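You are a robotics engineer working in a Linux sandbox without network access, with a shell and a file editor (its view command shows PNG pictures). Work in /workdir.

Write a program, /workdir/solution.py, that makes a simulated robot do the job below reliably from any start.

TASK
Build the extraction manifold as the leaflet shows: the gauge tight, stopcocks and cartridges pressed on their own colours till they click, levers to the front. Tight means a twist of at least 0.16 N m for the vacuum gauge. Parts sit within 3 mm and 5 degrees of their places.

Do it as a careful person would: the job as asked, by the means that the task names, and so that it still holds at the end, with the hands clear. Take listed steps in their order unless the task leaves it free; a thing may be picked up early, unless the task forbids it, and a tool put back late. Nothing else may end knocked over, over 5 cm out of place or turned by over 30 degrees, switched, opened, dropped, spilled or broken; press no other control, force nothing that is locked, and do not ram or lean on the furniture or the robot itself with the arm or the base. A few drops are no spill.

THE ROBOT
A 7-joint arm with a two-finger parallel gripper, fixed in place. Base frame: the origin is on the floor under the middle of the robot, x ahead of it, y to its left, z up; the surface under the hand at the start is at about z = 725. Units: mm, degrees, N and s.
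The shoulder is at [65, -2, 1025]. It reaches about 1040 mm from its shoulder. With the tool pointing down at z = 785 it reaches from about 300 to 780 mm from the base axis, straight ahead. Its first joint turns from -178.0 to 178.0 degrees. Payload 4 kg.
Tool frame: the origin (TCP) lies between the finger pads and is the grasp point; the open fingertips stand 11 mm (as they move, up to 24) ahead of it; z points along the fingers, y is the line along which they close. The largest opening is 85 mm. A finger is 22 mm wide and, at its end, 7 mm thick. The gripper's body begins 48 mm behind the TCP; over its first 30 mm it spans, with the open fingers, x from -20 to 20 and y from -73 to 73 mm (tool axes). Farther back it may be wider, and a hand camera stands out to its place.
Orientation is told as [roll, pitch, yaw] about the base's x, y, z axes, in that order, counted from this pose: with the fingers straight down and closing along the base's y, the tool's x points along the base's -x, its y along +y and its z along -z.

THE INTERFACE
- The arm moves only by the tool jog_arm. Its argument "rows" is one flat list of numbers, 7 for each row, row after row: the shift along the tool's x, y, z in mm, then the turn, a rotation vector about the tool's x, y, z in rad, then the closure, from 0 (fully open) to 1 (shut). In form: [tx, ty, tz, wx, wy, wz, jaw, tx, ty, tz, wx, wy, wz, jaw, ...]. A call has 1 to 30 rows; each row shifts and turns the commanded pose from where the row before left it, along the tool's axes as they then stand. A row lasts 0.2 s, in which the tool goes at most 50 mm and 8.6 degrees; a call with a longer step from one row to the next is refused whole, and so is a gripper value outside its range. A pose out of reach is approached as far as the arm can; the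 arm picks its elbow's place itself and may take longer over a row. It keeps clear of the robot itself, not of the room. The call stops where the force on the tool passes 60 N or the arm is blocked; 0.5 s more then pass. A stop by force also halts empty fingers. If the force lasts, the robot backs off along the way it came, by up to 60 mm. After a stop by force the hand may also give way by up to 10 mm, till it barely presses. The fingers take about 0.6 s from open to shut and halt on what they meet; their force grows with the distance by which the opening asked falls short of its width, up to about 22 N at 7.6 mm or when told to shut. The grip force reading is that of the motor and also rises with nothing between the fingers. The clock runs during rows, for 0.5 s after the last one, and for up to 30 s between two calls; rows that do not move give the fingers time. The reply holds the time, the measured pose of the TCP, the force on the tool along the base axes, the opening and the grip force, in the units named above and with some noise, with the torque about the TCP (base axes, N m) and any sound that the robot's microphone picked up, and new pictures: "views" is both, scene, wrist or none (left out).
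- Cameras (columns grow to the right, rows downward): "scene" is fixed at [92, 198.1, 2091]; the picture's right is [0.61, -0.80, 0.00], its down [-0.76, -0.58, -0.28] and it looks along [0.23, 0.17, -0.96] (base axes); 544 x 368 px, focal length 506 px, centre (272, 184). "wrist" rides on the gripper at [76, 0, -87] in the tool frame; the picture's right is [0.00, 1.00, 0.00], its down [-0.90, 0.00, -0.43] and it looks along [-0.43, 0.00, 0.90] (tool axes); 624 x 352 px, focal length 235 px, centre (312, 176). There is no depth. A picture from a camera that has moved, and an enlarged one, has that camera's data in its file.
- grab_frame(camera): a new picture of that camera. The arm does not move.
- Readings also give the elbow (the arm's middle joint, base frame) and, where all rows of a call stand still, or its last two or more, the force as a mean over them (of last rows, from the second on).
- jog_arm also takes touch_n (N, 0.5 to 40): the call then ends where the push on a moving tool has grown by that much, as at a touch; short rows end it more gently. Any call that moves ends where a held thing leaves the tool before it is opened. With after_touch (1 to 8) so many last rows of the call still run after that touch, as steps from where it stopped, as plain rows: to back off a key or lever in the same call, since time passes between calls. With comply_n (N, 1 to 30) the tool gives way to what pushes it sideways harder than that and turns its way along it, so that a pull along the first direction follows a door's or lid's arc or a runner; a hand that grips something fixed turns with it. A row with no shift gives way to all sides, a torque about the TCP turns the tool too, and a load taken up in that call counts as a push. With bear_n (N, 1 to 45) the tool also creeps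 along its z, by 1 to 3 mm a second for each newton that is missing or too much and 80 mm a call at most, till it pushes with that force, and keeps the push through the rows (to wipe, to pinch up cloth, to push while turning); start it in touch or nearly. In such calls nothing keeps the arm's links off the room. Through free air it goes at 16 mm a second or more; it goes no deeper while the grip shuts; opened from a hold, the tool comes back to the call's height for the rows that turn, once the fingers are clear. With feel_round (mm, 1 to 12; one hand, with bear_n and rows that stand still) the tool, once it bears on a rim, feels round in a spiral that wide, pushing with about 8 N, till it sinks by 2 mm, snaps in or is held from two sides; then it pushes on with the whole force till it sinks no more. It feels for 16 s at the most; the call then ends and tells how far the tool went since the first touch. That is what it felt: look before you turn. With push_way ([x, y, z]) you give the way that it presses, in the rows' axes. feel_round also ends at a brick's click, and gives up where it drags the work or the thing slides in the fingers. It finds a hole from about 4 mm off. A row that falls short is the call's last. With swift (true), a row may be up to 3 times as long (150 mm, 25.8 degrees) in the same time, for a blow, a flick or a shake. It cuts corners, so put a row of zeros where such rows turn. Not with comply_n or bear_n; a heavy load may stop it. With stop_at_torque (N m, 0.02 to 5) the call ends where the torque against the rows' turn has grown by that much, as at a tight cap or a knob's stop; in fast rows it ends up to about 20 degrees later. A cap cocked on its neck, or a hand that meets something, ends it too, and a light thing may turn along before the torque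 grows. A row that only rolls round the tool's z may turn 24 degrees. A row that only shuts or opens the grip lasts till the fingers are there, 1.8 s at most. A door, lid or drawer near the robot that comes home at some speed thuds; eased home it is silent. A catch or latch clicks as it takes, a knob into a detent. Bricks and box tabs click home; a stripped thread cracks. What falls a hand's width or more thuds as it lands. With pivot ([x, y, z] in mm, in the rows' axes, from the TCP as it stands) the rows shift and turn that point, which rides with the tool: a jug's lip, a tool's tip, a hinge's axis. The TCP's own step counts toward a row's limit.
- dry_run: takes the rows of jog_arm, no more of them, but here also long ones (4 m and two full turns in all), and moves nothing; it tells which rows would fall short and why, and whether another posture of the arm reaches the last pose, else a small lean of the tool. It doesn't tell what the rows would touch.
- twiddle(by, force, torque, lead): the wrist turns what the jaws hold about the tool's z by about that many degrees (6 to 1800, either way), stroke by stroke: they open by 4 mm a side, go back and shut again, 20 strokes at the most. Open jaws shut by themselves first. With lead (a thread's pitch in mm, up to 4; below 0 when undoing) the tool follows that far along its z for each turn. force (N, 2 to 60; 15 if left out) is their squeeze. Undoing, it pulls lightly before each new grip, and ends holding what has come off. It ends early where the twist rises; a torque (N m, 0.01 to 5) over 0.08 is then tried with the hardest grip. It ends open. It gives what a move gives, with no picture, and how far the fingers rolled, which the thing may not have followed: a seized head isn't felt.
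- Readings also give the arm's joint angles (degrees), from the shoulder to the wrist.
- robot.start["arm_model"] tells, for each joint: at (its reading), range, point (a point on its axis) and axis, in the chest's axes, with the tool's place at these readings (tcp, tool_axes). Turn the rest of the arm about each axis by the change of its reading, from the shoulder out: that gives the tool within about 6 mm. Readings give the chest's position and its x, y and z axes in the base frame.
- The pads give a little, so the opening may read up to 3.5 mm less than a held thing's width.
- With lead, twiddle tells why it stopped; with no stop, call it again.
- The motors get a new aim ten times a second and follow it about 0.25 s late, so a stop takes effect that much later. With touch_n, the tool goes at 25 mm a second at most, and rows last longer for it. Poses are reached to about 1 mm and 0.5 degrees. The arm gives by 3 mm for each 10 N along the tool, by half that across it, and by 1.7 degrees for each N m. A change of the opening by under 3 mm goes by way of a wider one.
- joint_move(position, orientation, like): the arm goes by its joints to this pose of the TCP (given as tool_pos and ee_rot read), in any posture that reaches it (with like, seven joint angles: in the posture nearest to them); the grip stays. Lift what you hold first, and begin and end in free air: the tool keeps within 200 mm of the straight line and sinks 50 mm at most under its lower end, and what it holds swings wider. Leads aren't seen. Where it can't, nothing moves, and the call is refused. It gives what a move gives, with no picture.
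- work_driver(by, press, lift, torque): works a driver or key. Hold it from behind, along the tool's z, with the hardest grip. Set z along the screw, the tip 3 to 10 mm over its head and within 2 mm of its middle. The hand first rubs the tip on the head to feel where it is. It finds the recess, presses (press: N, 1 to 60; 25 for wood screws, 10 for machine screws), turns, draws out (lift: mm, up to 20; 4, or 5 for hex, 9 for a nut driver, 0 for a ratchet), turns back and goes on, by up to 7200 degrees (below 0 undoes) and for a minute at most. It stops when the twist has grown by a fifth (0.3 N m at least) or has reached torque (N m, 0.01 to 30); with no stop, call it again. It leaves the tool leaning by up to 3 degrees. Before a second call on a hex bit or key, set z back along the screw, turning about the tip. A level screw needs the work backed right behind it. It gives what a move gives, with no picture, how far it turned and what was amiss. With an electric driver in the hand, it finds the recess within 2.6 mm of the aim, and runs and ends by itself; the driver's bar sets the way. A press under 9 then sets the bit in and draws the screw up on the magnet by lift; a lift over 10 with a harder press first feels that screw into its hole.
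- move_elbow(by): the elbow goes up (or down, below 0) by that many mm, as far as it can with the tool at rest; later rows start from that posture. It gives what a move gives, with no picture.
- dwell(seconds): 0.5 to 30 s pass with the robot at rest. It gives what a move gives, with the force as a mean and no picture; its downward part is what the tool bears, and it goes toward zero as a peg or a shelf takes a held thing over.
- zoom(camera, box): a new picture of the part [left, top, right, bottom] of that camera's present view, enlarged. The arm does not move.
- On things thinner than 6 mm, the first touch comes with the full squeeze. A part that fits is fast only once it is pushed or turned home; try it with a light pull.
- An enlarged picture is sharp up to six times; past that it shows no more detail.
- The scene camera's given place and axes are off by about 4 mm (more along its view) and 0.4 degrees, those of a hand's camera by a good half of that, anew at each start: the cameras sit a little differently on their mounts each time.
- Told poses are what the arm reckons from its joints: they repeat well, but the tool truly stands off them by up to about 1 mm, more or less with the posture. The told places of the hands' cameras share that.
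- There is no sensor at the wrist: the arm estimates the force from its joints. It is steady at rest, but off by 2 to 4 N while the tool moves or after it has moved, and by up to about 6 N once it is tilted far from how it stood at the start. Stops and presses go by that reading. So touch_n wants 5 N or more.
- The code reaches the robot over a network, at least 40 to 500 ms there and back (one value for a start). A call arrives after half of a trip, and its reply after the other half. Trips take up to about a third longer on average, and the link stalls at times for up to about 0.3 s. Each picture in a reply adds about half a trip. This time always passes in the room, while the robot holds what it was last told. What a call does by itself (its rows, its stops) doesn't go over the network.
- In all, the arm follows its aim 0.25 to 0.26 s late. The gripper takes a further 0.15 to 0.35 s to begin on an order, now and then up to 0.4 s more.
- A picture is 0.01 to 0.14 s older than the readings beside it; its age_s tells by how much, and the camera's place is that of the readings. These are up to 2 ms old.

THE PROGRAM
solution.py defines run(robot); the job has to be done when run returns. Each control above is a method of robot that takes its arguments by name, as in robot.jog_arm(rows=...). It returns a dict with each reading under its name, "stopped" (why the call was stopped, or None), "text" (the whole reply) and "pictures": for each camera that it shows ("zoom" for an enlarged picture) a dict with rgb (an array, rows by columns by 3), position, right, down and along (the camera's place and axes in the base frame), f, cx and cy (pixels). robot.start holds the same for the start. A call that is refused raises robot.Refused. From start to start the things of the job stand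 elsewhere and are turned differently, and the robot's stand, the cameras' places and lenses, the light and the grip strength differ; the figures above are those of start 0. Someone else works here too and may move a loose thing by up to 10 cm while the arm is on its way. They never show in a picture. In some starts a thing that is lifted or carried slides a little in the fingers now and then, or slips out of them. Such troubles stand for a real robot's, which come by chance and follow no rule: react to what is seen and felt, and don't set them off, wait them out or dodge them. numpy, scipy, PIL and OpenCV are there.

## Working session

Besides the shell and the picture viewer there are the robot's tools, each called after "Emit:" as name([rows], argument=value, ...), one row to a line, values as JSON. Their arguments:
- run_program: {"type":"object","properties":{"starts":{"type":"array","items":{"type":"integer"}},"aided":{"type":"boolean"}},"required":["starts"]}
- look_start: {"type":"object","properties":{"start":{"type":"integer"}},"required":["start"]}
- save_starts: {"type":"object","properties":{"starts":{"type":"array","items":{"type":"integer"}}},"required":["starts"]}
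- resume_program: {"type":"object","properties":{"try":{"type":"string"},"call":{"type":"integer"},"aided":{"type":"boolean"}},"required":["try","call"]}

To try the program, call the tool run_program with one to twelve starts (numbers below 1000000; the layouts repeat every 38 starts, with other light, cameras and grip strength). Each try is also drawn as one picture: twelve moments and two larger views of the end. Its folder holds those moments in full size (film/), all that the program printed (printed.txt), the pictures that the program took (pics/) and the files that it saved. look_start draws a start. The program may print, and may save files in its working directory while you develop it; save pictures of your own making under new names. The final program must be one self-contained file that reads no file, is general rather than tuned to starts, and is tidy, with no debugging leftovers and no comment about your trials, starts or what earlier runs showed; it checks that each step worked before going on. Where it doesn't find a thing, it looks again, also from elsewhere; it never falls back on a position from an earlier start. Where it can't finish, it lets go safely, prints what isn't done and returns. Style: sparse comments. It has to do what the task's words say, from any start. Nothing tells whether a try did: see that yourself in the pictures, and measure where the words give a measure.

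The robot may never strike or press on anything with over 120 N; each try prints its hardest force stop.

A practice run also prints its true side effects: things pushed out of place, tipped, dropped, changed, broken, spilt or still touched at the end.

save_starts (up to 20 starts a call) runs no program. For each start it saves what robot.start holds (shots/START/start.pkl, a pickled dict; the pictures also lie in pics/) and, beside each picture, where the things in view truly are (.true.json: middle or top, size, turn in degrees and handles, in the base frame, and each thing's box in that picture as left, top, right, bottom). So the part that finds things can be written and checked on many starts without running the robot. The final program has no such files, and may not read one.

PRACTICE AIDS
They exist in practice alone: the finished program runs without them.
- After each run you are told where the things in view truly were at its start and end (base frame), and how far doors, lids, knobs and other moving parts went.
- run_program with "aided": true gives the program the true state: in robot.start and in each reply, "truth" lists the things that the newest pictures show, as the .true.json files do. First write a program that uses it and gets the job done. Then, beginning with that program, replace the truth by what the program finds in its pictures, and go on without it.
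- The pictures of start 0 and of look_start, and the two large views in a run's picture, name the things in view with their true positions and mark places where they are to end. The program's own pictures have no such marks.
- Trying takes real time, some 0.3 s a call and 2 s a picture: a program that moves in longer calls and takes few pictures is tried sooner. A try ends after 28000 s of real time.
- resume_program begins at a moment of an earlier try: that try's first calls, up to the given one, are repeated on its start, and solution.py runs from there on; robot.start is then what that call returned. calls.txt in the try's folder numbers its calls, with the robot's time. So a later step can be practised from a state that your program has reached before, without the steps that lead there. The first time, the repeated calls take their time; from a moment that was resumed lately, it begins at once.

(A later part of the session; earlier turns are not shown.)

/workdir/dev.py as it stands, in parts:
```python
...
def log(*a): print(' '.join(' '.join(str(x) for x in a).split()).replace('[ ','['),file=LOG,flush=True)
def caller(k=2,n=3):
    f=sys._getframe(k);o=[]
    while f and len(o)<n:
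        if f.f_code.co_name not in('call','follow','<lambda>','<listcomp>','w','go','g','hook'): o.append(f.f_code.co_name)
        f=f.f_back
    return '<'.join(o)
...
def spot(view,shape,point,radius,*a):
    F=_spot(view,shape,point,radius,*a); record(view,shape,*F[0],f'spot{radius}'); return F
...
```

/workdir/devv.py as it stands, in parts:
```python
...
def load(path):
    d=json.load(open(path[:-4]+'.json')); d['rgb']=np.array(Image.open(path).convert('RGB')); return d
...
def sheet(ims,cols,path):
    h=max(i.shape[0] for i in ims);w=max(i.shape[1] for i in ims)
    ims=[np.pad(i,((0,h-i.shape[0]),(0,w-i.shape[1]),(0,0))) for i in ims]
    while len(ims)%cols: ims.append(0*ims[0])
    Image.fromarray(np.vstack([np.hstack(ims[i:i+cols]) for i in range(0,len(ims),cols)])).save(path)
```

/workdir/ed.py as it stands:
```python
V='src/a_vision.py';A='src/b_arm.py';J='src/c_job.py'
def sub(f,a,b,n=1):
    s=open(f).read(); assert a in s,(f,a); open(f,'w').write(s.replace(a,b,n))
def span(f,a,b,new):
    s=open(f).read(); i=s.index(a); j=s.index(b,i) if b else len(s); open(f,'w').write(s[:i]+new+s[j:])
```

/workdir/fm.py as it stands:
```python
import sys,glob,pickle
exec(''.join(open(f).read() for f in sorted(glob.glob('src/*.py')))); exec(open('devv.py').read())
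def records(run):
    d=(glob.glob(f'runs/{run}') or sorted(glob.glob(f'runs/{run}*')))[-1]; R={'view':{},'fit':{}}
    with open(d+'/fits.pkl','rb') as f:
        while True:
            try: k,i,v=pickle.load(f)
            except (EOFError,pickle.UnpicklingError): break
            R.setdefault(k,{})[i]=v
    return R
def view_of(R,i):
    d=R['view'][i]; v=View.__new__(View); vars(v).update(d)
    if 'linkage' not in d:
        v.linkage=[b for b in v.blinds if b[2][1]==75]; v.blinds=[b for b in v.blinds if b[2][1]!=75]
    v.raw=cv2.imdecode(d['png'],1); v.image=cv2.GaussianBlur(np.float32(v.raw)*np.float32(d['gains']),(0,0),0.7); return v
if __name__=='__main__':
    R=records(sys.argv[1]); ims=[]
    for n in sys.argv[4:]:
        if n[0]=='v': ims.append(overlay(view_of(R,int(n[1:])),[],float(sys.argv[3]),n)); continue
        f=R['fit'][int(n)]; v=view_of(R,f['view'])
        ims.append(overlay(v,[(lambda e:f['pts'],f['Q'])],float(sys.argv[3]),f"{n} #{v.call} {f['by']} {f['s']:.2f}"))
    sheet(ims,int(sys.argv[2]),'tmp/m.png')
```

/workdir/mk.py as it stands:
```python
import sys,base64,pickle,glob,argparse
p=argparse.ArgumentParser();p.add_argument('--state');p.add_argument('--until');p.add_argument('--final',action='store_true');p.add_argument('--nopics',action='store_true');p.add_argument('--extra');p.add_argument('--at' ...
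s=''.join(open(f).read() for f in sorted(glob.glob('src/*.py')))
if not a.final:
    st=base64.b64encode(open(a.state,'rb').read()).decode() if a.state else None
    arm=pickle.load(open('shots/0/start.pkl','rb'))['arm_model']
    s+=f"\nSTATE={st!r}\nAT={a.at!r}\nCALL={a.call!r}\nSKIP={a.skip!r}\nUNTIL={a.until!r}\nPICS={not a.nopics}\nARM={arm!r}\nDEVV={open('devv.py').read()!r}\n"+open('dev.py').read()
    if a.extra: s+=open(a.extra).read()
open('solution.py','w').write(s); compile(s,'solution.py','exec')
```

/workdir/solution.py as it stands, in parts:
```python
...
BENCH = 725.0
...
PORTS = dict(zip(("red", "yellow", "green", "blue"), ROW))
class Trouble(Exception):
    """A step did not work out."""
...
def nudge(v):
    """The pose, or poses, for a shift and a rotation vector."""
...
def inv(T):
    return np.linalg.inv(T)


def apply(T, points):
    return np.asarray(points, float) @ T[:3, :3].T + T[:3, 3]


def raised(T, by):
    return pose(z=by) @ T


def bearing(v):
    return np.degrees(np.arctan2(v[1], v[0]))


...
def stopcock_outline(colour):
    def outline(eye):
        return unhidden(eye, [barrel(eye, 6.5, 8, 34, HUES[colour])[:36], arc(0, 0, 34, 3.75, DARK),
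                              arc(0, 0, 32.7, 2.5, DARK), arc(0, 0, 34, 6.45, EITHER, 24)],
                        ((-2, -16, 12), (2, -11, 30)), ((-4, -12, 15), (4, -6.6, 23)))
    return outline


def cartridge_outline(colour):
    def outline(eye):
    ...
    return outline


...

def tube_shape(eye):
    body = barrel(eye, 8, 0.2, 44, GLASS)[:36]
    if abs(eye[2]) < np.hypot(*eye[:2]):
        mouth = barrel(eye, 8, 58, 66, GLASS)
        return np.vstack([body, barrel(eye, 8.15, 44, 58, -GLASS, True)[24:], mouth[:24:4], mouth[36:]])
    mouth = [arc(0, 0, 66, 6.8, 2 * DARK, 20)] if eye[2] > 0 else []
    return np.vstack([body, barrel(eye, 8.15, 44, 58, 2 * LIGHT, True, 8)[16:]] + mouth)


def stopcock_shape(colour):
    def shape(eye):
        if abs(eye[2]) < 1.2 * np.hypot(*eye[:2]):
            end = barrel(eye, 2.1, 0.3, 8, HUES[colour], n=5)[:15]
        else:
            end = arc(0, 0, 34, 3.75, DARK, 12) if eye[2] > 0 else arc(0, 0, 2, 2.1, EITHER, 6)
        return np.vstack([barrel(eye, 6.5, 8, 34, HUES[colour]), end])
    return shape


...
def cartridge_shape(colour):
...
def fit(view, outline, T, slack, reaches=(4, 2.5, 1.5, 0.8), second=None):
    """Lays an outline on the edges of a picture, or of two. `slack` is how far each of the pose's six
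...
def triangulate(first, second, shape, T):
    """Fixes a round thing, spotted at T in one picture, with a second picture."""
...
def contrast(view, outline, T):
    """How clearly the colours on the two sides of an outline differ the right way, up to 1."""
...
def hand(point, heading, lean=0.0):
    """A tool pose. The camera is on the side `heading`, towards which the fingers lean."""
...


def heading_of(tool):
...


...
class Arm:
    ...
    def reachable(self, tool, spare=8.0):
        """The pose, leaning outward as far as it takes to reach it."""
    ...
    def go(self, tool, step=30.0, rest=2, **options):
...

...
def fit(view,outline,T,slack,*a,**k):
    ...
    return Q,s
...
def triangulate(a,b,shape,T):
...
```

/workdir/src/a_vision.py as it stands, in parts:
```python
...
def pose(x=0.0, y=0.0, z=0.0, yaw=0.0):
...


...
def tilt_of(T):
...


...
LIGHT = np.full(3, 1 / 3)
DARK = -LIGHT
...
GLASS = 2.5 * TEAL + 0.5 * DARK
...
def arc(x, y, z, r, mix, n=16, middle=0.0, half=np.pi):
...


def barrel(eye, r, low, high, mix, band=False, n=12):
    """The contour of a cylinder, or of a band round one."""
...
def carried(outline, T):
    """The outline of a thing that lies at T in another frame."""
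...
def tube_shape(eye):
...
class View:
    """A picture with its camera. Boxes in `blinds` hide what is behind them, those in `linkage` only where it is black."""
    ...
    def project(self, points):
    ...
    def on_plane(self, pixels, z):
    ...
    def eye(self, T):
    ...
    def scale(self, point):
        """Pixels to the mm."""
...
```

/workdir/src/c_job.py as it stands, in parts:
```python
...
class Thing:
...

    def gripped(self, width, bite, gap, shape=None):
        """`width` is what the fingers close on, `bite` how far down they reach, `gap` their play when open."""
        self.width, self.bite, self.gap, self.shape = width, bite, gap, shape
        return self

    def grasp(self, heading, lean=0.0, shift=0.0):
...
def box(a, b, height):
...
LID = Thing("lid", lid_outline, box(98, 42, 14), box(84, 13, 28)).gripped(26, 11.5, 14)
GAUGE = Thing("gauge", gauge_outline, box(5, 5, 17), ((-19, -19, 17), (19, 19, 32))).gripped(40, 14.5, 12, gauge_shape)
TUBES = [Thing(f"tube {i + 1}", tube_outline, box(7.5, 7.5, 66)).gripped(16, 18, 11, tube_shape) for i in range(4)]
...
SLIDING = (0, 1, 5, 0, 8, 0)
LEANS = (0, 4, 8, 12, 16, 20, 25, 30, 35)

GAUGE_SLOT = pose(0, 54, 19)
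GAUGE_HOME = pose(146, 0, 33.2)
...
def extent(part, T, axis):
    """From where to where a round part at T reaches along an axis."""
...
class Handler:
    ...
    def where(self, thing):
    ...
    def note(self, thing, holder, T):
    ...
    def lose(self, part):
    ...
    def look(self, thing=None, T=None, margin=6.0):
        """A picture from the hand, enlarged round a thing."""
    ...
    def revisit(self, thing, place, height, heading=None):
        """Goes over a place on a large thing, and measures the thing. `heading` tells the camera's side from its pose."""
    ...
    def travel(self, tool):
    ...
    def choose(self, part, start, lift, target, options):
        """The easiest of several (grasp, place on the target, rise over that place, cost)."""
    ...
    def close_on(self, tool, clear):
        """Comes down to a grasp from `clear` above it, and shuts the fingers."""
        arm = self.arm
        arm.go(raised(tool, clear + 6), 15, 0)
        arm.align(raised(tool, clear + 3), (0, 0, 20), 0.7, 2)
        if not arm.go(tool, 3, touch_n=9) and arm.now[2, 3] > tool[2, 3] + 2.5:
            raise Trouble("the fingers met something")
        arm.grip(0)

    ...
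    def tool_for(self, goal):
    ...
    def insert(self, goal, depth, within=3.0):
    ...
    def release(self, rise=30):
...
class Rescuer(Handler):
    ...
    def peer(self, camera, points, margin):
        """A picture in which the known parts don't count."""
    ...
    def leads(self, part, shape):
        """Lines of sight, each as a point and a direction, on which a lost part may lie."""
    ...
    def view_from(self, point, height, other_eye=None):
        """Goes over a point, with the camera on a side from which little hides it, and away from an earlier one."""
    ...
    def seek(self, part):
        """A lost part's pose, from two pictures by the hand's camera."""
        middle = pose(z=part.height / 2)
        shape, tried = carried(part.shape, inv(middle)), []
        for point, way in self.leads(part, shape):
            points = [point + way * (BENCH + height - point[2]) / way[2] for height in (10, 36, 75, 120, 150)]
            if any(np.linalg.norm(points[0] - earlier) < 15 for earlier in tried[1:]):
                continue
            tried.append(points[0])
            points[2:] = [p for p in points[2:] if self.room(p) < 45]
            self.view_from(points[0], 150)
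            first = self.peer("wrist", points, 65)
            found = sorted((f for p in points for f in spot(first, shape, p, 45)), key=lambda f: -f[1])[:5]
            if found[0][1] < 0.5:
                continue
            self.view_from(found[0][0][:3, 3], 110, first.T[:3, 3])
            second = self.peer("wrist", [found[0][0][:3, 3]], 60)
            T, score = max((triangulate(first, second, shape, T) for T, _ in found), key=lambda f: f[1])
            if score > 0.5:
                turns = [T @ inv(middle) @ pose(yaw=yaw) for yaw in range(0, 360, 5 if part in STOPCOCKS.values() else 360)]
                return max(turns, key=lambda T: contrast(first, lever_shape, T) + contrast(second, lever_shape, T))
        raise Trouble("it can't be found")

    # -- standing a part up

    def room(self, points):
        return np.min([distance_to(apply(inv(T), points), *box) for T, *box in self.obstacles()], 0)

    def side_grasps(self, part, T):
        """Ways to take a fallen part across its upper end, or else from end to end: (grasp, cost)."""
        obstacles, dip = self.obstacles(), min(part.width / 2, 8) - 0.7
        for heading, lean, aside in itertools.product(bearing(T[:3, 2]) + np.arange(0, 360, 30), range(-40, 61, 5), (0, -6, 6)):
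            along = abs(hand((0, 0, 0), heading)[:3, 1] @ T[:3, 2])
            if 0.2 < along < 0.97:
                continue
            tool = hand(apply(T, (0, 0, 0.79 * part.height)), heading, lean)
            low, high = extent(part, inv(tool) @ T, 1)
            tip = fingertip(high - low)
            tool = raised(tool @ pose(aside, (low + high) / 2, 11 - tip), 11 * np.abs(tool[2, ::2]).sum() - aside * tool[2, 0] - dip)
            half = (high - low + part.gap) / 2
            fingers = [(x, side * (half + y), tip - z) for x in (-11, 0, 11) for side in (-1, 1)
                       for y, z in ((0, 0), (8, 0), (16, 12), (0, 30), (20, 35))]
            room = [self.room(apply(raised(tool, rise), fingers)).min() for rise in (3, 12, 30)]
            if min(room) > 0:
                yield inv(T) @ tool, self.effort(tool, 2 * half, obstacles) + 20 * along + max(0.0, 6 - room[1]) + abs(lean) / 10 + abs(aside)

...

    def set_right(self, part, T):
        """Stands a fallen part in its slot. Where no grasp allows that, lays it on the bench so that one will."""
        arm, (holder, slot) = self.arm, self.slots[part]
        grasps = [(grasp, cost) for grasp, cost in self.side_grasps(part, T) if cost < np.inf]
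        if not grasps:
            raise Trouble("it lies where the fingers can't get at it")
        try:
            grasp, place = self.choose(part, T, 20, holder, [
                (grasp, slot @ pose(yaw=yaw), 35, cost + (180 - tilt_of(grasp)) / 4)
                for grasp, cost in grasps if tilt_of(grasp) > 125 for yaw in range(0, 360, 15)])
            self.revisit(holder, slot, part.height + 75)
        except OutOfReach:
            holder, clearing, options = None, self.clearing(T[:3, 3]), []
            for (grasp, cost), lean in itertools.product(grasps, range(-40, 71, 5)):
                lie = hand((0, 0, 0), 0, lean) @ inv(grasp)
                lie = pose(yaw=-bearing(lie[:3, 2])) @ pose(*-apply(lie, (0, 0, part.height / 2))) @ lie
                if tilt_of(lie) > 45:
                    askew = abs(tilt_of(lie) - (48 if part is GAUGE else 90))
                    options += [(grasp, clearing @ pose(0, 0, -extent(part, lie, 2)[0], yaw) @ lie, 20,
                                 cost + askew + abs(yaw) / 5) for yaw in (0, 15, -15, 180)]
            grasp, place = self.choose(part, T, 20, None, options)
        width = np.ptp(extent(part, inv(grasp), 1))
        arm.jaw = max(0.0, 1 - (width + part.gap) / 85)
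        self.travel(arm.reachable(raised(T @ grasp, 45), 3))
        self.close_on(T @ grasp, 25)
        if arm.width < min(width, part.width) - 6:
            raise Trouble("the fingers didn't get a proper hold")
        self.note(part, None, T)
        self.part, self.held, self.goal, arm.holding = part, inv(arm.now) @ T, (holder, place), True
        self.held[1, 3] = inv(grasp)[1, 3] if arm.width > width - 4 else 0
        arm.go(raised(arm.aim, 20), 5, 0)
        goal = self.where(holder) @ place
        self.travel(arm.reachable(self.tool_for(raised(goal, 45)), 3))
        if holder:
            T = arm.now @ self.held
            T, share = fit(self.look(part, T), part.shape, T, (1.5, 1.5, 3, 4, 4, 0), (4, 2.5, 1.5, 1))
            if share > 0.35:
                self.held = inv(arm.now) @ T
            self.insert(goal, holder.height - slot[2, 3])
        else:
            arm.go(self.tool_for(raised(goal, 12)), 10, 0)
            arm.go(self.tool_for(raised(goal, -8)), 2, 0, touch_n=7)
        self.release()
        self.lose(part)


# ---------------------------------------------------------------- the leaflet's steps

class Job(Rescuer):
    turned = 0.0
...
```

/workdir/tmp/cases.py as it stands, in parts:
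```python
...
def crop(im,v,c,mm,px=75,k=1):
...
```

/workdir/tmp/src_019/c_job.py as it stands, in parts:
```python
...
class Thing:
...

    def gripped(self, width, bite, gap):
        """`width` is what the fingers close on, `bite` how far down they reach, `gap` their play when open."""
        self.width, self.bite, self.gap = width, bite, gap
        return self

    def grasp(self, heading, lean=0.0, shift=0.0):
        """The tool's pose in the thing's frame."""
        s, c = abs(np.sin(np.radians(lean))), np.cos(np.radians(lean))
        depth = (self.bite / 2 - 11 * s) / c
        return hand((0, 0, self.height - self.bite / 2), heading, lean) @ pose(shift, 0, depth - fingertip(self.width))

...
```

View /workdir/tmp/m.png

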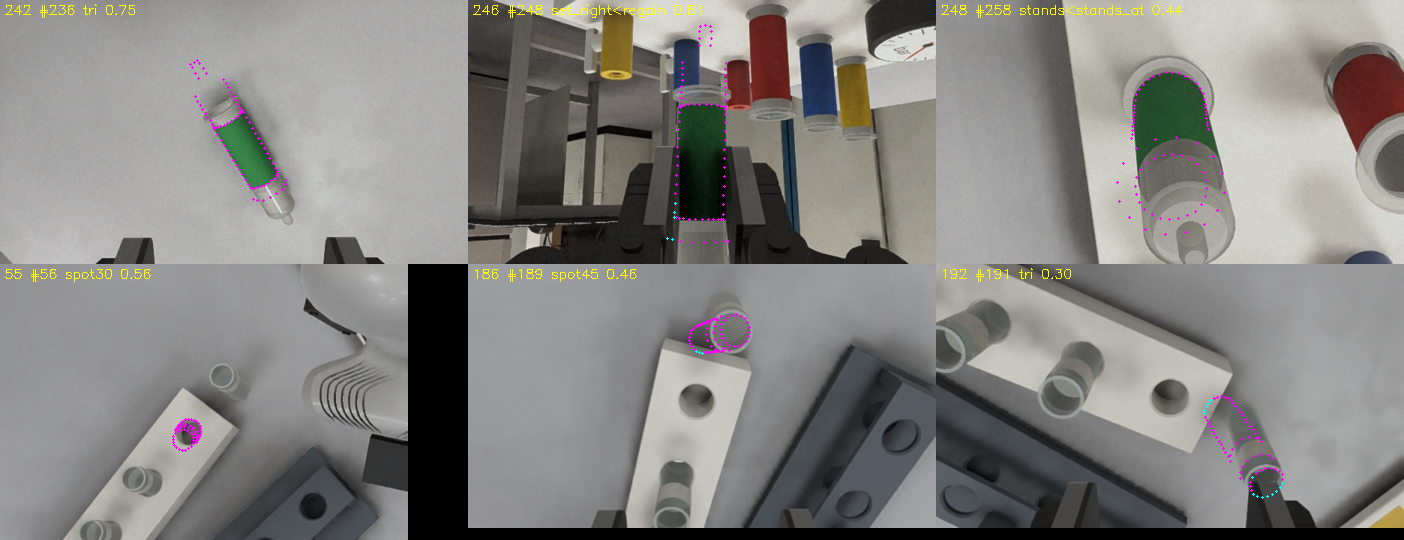

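```bash
cd /workdir && cat tmp/cases.py tmp/t11.py; cat devv.py; nproc
```

```text
import sys,re; sys.path.insert(0,'.')
from fm import *
def cases(pat='022*'):
    out=[]
    for run in sorted(glob.glob('runs/'+pat)):
        R=records(run[5:]); tiles=[]
        for l in open(run+'/log.txt'):
            if l.startswith('TILE'): tiles.append(int(l.split()[1]))
            if l.startswith('CASE'):
                n,t,i,o=eval(l[5:]); out.append(dict(run=run[14:],name=n,c=np.array(t[0]),yaw=t[1],tilt=t[2],R=R,tiles=tiles,scene=i,wrist=o))
    return out
def crop(im,v,c,mm,px=75,k=1):
    u=(v.project(c)+.5)*k-.5; s=v.scale(c)*mm*k
    M=np.array([[px/s,0,px-u[0]*px/s],[0,px/s,px-u[1]*px/s]]); return cv2.warpAffine(im,M,(2*px,2*px),flags=cv2.INTER_CUBIC)
if __name__=='__main__':
    ims=[]
    for i,c in enumerate(cases()):
        if c['tilt']>85 and c['c'][2]<734 and i%3: continue
        for j in [c['scene']]+c['wrist'][:1]:
            v=view_of(c['R'],j); im=crop(np.uint8(v.image.clip(0,255)),v,c['c'],95 if c['name']=='rack' else 42)
            cv2.putText(im,f"{i} z{c['c'][2]-725:.0f} t{c['tilt']}",(3,12),0,.4,(255,255,0),1); ims.append(im)
    sheet(ims,10,'tmp/m.png')
import sys,time; sys.path.insert(0,'tmp')
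from t8 import *
rng=np.random.default_rng(0); C=cases(); ims=[]
ex={'41':[('tube',(357,525,758))],'42':[('tube',(221,614,758)),('tube',(296,576,758)),('gauge',(419,421,741))],'45':[('tube',(344,527,758))],'43':[('gauge',(569,385,741))],'50':[('gauge',(474,262,741))]}
for r,L in ex.items():
    for n,p in L: C.append(dict([c for c in C if c['run']==r][0],name=n,c=np.array(p,float),tilt=0,scene=None))
for i,c in enumerate(C):
    if c['name']=='rack' or ('tube' not in c['name'] and 'gauge' not in c['name'] and i%3): continue
    sh=shape_of(c['name']); V=[view_of(c['R'],j) for j in c['tiles']]; v=min(V,key=lambda v:np.abs((v.project(c['c'])-v.size/2)/v.size).max()); t=time.time()
    F=spot(v,sh,np.r_[c['c'][:2]+rng.uniform(-100,100,2),745],150,4); t=time.time()-t
    off=lambda v,T:np.linalg.norm(v.project(T[:3,3])-v.project(c['c']))/v.scale(c['c'])
    U=[]
    for T,s in F:
        if all(np.linalg.norm(T[:3,3]-Q[:3,3])>30 for Q,_ in U): U.append((T,s))
    z=''
    if c['scene']: w=view_of(c['R'],c['scene']); T,s=spot(w,sh,w.on_plane(w.project(c['c']),745),35)[0]; z=f'zoom {s:.2f} off {off(w,T):.0f} tilt {tilt_of(T):.0f}'
    print(i,c['name'],c['tilt'],' '.join(f"{s:.2f}{'*' if off(v,T)<28 else ''}" for T,s in U[:6]),z,f'{t:.1f}s')
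    if 'tube' in c['name'] and i in (20,25,47,48): ims.append(overlay(v,[(sh,T) for T,s in U[:4]],1.4,str(i)))
sheet(ims,2,'tmp/m.png')
from PIL import Image
import json
np.set_printoptions(precision=2,suppress=True,linewidth=200)
def load(path):
    d=json.load(open(path[:-4]+'.json')); d['rgb']=np.array(Image.open(path).convert('RGB')); return d
def overlay(v,items,k=1.5,text=''):
    im=cv2.resize(np.clip(v.image,0,255).astype(np.uint8),None,fx=k,fy=k,interpolation=cv2.INTER_CUBIC)
    for o,T in items:
        P=apply(T,o(v.eye(T))[:,:3])
        for u,s in zip(v.project(P),v.shows(P)): cv2.circle(im,tuple(np.clip(np.round((u+.5)*k-.5),-9999,9999).astype(int)),1,(255,0,255) if s else (0,255,255),-1)
    cv2.putText(im,text,(4,14),0,.45,(255,255,0),1)
    return im
def sheet(ims,cols,path):
    h=max(i.shape[0] for i in ims);w=max(i.shape[1] for i in ims)
    ims=[np.pad(i,((0,h-i.shape[0]),(0,w-i.shape[1]),(0,0))) for i in ims]
    while len(ims)%cols: ims.append(0*ims[0])
    Image.fromarray(np.vstack([np.hstack(ims[i:i+cols]) for i in range(0,len(ims),cols)])).save(path)
2
```

```bash
cd /workdir && cat > tmp/up.py <<'EOF'
import sys,re; sys.path.insert(0,'.')
from fm import *
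UP={'022_start41':[(357,525,758)],'022_start42':[(221,614,758),(296,576,758)],'022_start45':[(344,527,758)],'023_start41':[(301,553,758)],'023_start42':[(219,620,758)],'023_start43':[(312,487,772)],'024_start41':[(217,548,758)],'024_start50':[(101,572,784)]}
def upcases():
    out=[]
    for run,ps in UP.items():
        R=records(run)
        for p in ps:
            p=np.array(p,float); L=[]
            for i,d in R['view'].items():
                if not any('tube' in t['name'] and np.linalg.norm(t['centre']-p)<3 for t in d['truth'] or []): continue
                v=View.__new__(View); vars(v).update(d); u=v.project(p); m=25*v.scale(p)
                if (u>m).all() and (u<v.size-m).all() and v.scale(p)>.9: L.append((i,v.T[2,3]>1800,v.scale(p)))
            W=[l for l in L if not l[1]]; S=[l for l in L if l[1]]
            L=W[::max(1,len(W)//5)][:5]+sorted(S,key=lambda l:l[2])[:1]+sorted(S,key=lambda l:l[2])[1:][-1:]
            out+=[(run,p,view_of(R,l[0]),l[1]) for l in L]
    return out
if __name__=='__main__':
    from cases import crop
    C=upcases(); pickle.dump([(r,p,vars(v),s) for r,p,v,s in C],open('tmp/up.pkl','wb')); ims=[]
    for i,(r,p,v,s) in enumerate(C):
        im=crop(np.uint8(v.image.clip(0,255)),v,p,34,64); cv2.putText(im,f"{i} {'S' if s else 'W'}",(3,12),0,.4,(255,255,0),1); ims.append(im)
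    sheet(ims,11,'tmp/m.png')
EOF
python3 tmp/up.py
```

```text
(no output)
```

View /workdir/tmp/m.png

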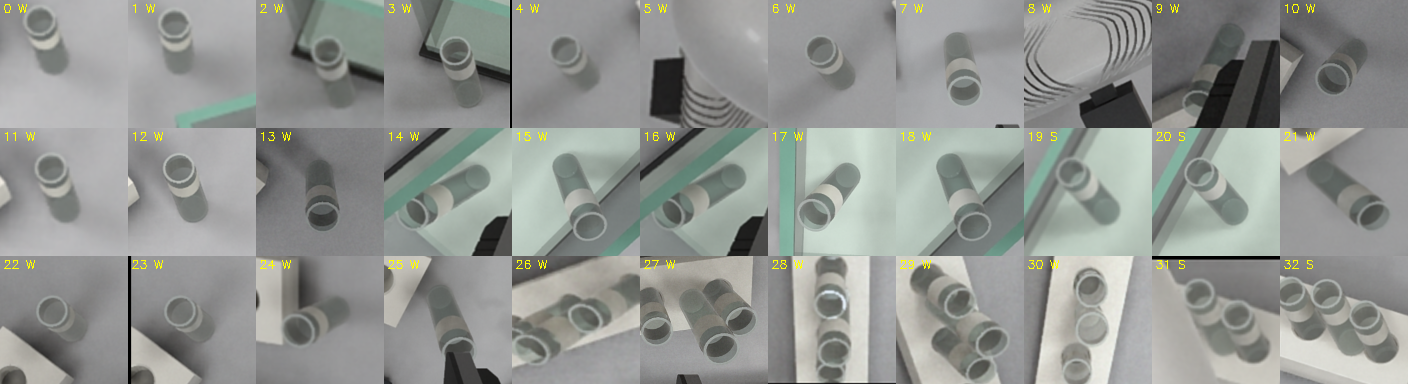

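```bash
cd /workdir && cat > tmp/t12.py <<'EOF'
import sys; sys.path.insert(0,'.')
from fm import *
C=[]
for r,p,d,s in pickle.load(open('tmp/up.pkl','rb')):
    v=View.__new__(View); vars(v).update(d); C.append((r,p,v))
def s1(eye):
    body = barrel(eye, 8, 0.2, 44, GLASS)[:36]
    if eye[2] - 33 > np.hypot(*eye[:2]):
        label = barrel(eye, 8.15, 44, 58, 2 * LIGHT, True, 8)[16:]
        return np.vstack([body, label, arc(0, 0, 66, 6.75, 3 * DARK, 20), arc(0, 0, 66, 8.1, 3 * LIGHT, 16)])
    return tube_shape(eye)
def s2(eye):
    if eye[2] - 33 > np.hypot(*eye[:2]):
        near = np.arctan2(eye[1], eye[0])
        label = [arc(0, 0, z, 8.15, mix, 10, near, 1.1) for z, mix in ((44, 3 * LIGHT), (58, 3 * DARK))]
        return np.vstack([barrel(eye, 8, 0.2, 44, GLASS + DARK, n=9)[:27], arc(0, 0, 66, 6.75, 3 * DARK, 20), arc(0, 0, 66, 8.1, 3 * LIGHT, 12)] + label)
    return tube_shape(eye)
for nm,sh in (('old',tube_shape),('s1',s1),('s2',s2)):
    rng=np.random.default_rng(0); sh=carried(sh,pose(z=-33)); o=[]
    for i,(r,p,v) in enumerate(C):
        if i in (5,8,9) or 25<i: continue
        q=v.on_plane(v.project(p),761)+np.r_[rng.uniform(-20,20,2),0]
        F=spot(v,sh,q,45); off=lambda T:np.linalg.norm(v.project(T[:3,3])-v.project(p))/v.scale(p)
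        good=[s for T,s in F if off(T)<4 and tilt_of(T)<(25 if '43' in r else 9)]; bad=[s for T,s in F if off(T)>=4 or tilt_of(T)>30]
        o.append(f"{i}:{100*max(good+[0]):.0f}/{100*max(bad+[0]):.0f}")
    print(nm,' '.join(o))
EOF
python3 tmp/t12.py
```

```text
old 0:0/76 1:0/73 2:0/47 3:0/51 4:63/48 6:68/43 7:0/61 10:0/50 11:78/55 12:80/55 13:45/57 14:63/55 15:67/59 16:59/47 17:65/38 18:68/56 19:0/42 20:0/39 21:71/46 22:0/48 23:0/48 24:0/53 25:75/58
s1 0:0/74 1:0/69 2:0/47 3:0/58 4:57/53 6:61/43 7:0/61 10:0/45 11:76/54 12:77/55 13:54/57 14:57/55 15:72/50 16:54/47 17:62/32 18:73/56 19:60/41 20:63/39 21:63/41 22:0/62 23:0/44 24:0/48 25:70/48
s2 0:0/85 1:0/84 2:0/47 3:0/66 4:76/45 6:77/43 7:82/61 10:41/45 11:86/54 12:87/55 13:83/57 14:74/55 15:92/50 16:72/47 17:83/45 18:92/56 19:84/44 20:87/44 21:77/49 22:62/53 23:62/41 24:50/48 25:82/53
```

```bash
cd /workdir && cat > tmp/e.py <<'EOF'
from ed import *
span(V,"def tube_shape(eye):","def stopcock_shape",'''def tube_shape(eye):
    near, side = np.arctan2(eye[1], eye[0]), np.hypot(*eye[:2])
    if eye[2] > 33 + side:
        label = [arc(0, 0, z, 8.15, 3 * mix, 10, near, 1.1) for z, mix in ((44, LIGHT), (58, DARK))]
        rim = [arc(0, 0, 66, 6.75, 3 * DARK, 20), arc(0, 0, 66, 8.1, 3 * LIGHT, 12)]
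        return np.vstack([barrel(eye, 8, 0.2, 44, GLASS + DARK, n=9)[:27]] + label + rim)
    body = barrel(eye, 8, 0.2, 44, GLASS)[:36]
    if eye[2] < -side:
        return np.vstack([body, barrel(eye, 8.15, 44, 58, 2 * LIGHT, True, 8)[16:]])
    mouth = barrel(eye, 8, 58, 66, GLASS)
    return np.vstack([body, barrel(eye, 8.15, 44, 58, -GLASS, True)[24:], mouth[:24:4], mouth[36:]])


''')
sub(J,'''    def gripped(self, width, bite, gap, shape=None):
        """`width` is what the fingers close on, `bite` how far down they reach, `gap` their play when open."""
        self.width, self.bite, self.gap, self.shape = width, bite, gap, shape
        return self
''','''    def gripped(self, width, bite, gap):
        """`width` is what the fingers close on, `bite` how far down they reach, `gap` their play when open."""
        self.width, self.bite, self.gap = width, bite, gap
        return self

    def rolling(self, shape, waist):
        """`shape` is its outline from any side; turned end for end about the height `waist`, it looks much the same."""
        self.shape, self.waist = shape, pose(z=waist)
        return self
''')
span(J,'GAUGE = Thing(','LARGE = ','''GAUGE = (Thing("gauge", gauge_outline, box(5, 5, 17), ((-19, -19, 17), (19, 19, 32)))
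         .gripped(40, 14.5, 12).rolling(gauge_shape, 24.5))
TUBES = [Thing(f"tube {i + 1}", tube_outline, box(7.5, 7.5, 66))
         .gripped(16, 18, 11).rolling(tube_shape, 33) for i in range(4)]
STOPCOCKS = {c: Thing(f"{c} stopcock", stopcock_outline(c), box(6.5, 6.5, 34), ((-3, -16, 11), (3, 0, 31)))
             .gripped(13, 19, 11).rolling(stopcock_shape(c), 21) for c in PORTS}
CARTRIDGES = {c: Thing(f"{c} cartridge", cartridge_outline(c), box(7, 7, 66), ((-9, -9, 66), (9, 9, 70)))
              .gripped(19, 18, 10).rolling(cartridge_shape(c), 46.4) for c in PORTS}

''')
span(J,'''        middle = pose(z=part.height / 2)
        shape, tried''','''    # -- standing a part up''','''        shape, tried = carried(part.shape, inv(part.waist)), []
        for point, way in self.leads(part, shape):
            points = [point + way * (BENCH + height - point[2]) / way[2] for height in (10, 36, 75, 120, 150)]
            if all(np.linalg.norm(points[0] - earlier) > 15 for earlier in tried[1:]):
                tried.append(points[0])
                T = self.examine(part, shape, points[:2] + [p for p in points[2:] if self.room(p) < 45])
                if T is not None:
                    return T
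        raise Trouble("it can't be found")

    def examine(self, part, shape, points):
        """A part's pose from two pictures by the hand's camera, if it lies near one of some points."""
        def likeliest(found):
            possible = [f for f in found if extent(part, f[0] @ inv(part.waist), 2)[0] > BENCH - 7]
            return max(possible, key=lambda f: f[1], default=(pose(), 0.0))

        self.view_from(points[0], 150)
        first = self.peer("wrist", points, 70)
        found = sorted((f for p in points for f in spot(first, shape, p, 45)), key=lambda f: -f[1])[:5]
        if found[0][1] < 0.45:
            return None
        point = found[0][0][:3, 3]
        self.view_from(point, 110, first.T[:3, 3])
        second = self.peer("wrist", [point], 65)
        T, score = likeliest([triangulate(first, second, shape, T) for T, _ in found]
                             + [triangulate(second, first, shape, T) for T, _ in spot(second, shape, point, 30)[:3]])
        T, score = likeliest([(T, score), triangulate(first, second, shape, T @ nudge([0, 0, 0, 180, 0, 0]))])
        if score < 0.5:
            return None
        turns = [T @ inv(part.waist) @ pose(yaw=yaw) for yaw in range(0, 360, 5 if part in STOPCOCKS.values() else 360)]
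        return max(turns, key=lambda T: contrast(first, lever_shape, T) + contrast(second, lever_shape, T))

''')
sub(J,'''"""A lost part's pose, from two pictures by the hand's camera."""''','''"""A lost part's pose."""''')
sub(J,"arm.now[2, 3] > tool[2, 3] + 2.5:","arm.now[2, 3] > tool[2, 3] + 4.5:")
span(J,'''    def set_right(self, part, T):''','''

# ---------------------------------------------------------------- the leaflet's steps''','''    def set_right(self, part, T):
        """Stands a fallen part in its slot. Where no grasp allows that, lays it on the bench so that one will."""
        arm, (holder, slot) = self.arm, self.slots[part]
        grasps = [(grasp, cost) for grasp, cost in self.side_grasps(part, T) if cost < np.inf]
        if not grasps:
            raise Trouble("it lies where the fingers can't get at it")
        try:
            grasp, place = self.choose(part, T, 20, holder, [
                (grasp, slot @ pose(yaw=yaw), 35, cost + (180 - tilt_of(grasp)) / 4)
                for grasp, cost in grasps if tilt_of(grasp) > 85 for yaw in range(0, 360, 15)])
            self.revisit(holder, slot, part.height + 75)
        except OutOfReach:
            holder, (grasp, place) = None, self.choose(part, T, 20, None, self.layings(part, grasps, T[:3, 3]))
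        self.snatch(part, T, grasp, (holder, place))
        goal = self.where(holder) @ place
        self.travel(arm.reachable(self.tool_for(raised(goal, 45)), 3))
        if holder:
            square = pose(yaw=heading_of(inv(self.held)))
            T = arm.now @ self.held @ square
            T, share = fit(self.look(part, T), part.shape, T, (1.5, 1, 3, 0, 3, 0), (4, 2.5, 1.5, 1))
            if share > 0.35:
                self.held = inv(arm.now) @ T @ inv(square)
            self.insert(goal, holder.height - slot[2, 3])
        else:
            arm.go(self.tool_for(raised(goal, 12)), 10, 0)
            arm.go(self.tool_for(raised(goal, -8)), 2, 0, touch_n=7)
        self.release()
        self.lose(part)

    def layings(self, part, grasps, near):
        """Ways to lay a part down in a clearing, as options to choose from."""
        clearing = self.clearing(near)
        for (grasp, cost), lean in itertools.product(grasps, range(-40, 71, 5)):
            lie = hand((0, 0, 0), 0, lean) @ inv(grasp)
            lie = pose(yaw=-bearing(lie[:3, 2])) @ pose(*-apply(lie, (0, 0, part.height / 2))) @ lie
            if tilt_of(lie) > 45:
                askew, height = abs(tilt_of(lie) - (48 if part is GAUGE else 90)), -extent(part, lie, 2)[0]
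                for yaw in (0, 15, -15, 180):
                    yield grasp, clearing @ pose(0, 0, height, yaw) @ lie, 20, cost + askew + abs(yaw) / 5

    def snatch(self, part, T, grasp, goal):
        """Takes up a fallen part. Gripped across, it is turned square by the pads."""
        arm, neck = self.arm, pose(z=NECK * part.height)
        width = np.ptp(extent(part, inv(grasp), 1))
        arm.jaw = max(0.0, 1 - (width + part.gap) / 85)
        self.travel(arm.reachable(raised(T @ grasp, 45), 3))
        self.close_on(T @ grasp, 25)
        if arm.width < min(width, part.width) - 6:
            raise Trouble("the fingers didn't get a proper hold")
        held = inv(arm.now) @ T @ neck
        held[1, 3] = (inv(grasp) @ neck)[1, 3] if arm.width > width - 4 else 0
        if abs(held[1, 2]) < 0.5:
            held[:3, :3] = Rotation.from_rotvec(np.cross(held[:3, 2], held[:3, 2] * [1, 0, 1])).as_matrix() @ held[:3, :3]
        self.note(part, None, T)
        self.part, self.held, self.goal, arm.holding = part, held @ inv(neck), goal, True
        arm.go(raised(arm.aim, 20), 5, 0)
''')
sub(J,"(0, 0, 0.79 * part.height)","(0, 0, NECK * part.height)")
sub(J,"LEANS = (0, 4, 8, 12, 16, 20, 25, 30, 35)\n","LEANS = (0, 4, 8, 12, 16, 20, 25, 30, 35)\nNECK = 0.79\n")
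EOF
grep -n "tilt_of(grasp)" src/c_job.py; grep -h "tilt_of(grasp)" runs/024_start41/solution.py
```

```text
657:                (grasp, slot @ pose(yaw=yaw), 35, cost + (180 - tilt_of(grasp)) / 4)
658:                for grasp, cost in grasps if tilt_of(grasp) > 125 for yaw in range(0, 360, 15)])
                (grasp, slot @ pose(yaw=yaw), 35, cost + (180 - tilt_of(grasp)) / 4)
                for grasp, cost in grasps if tilt_of(grasp) > 125 for yaw in range(0, 360, 15)])
```

```bash
cd /workdir && grep -c "def rolling" src/c_job.py; sed -i 's/tilt_of(grasp) > 85/tilt_of(grasp) > 125/' tmp/e.py && grep -q "def rolling" src/c_job.py || PYTHONPATH=. python3 tmp/e.py; grep -n "tilt_of(grasp) >" src/c_job.py; cat > tmp/x_drop4.py <<'EOF'

# full run with injected drops
RNG=np.random.default_rng(int(time.time()*1e6)%9999991)
_cs=list(RNG.permutation(list(PORTS)))
for _n in RNG.permutation(['gauge','rack','lid','tube %d'%RNG.integers(1,5),_cs[0]+' cartridge',_cs[1]+' stopcock'])[:2]: DROP[str(_n)]=RNG.uniform(.05,.95)
log('DROPS',DROP)
EOF
python3 mk.py && python3 -c "import solution" ; rm -f log.txt fits.pkl
```

```text
0
677:                for grasp, cost in grasps if tilt_of(grasp) > 125 for yaw in range(0, 360, 15)])
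```

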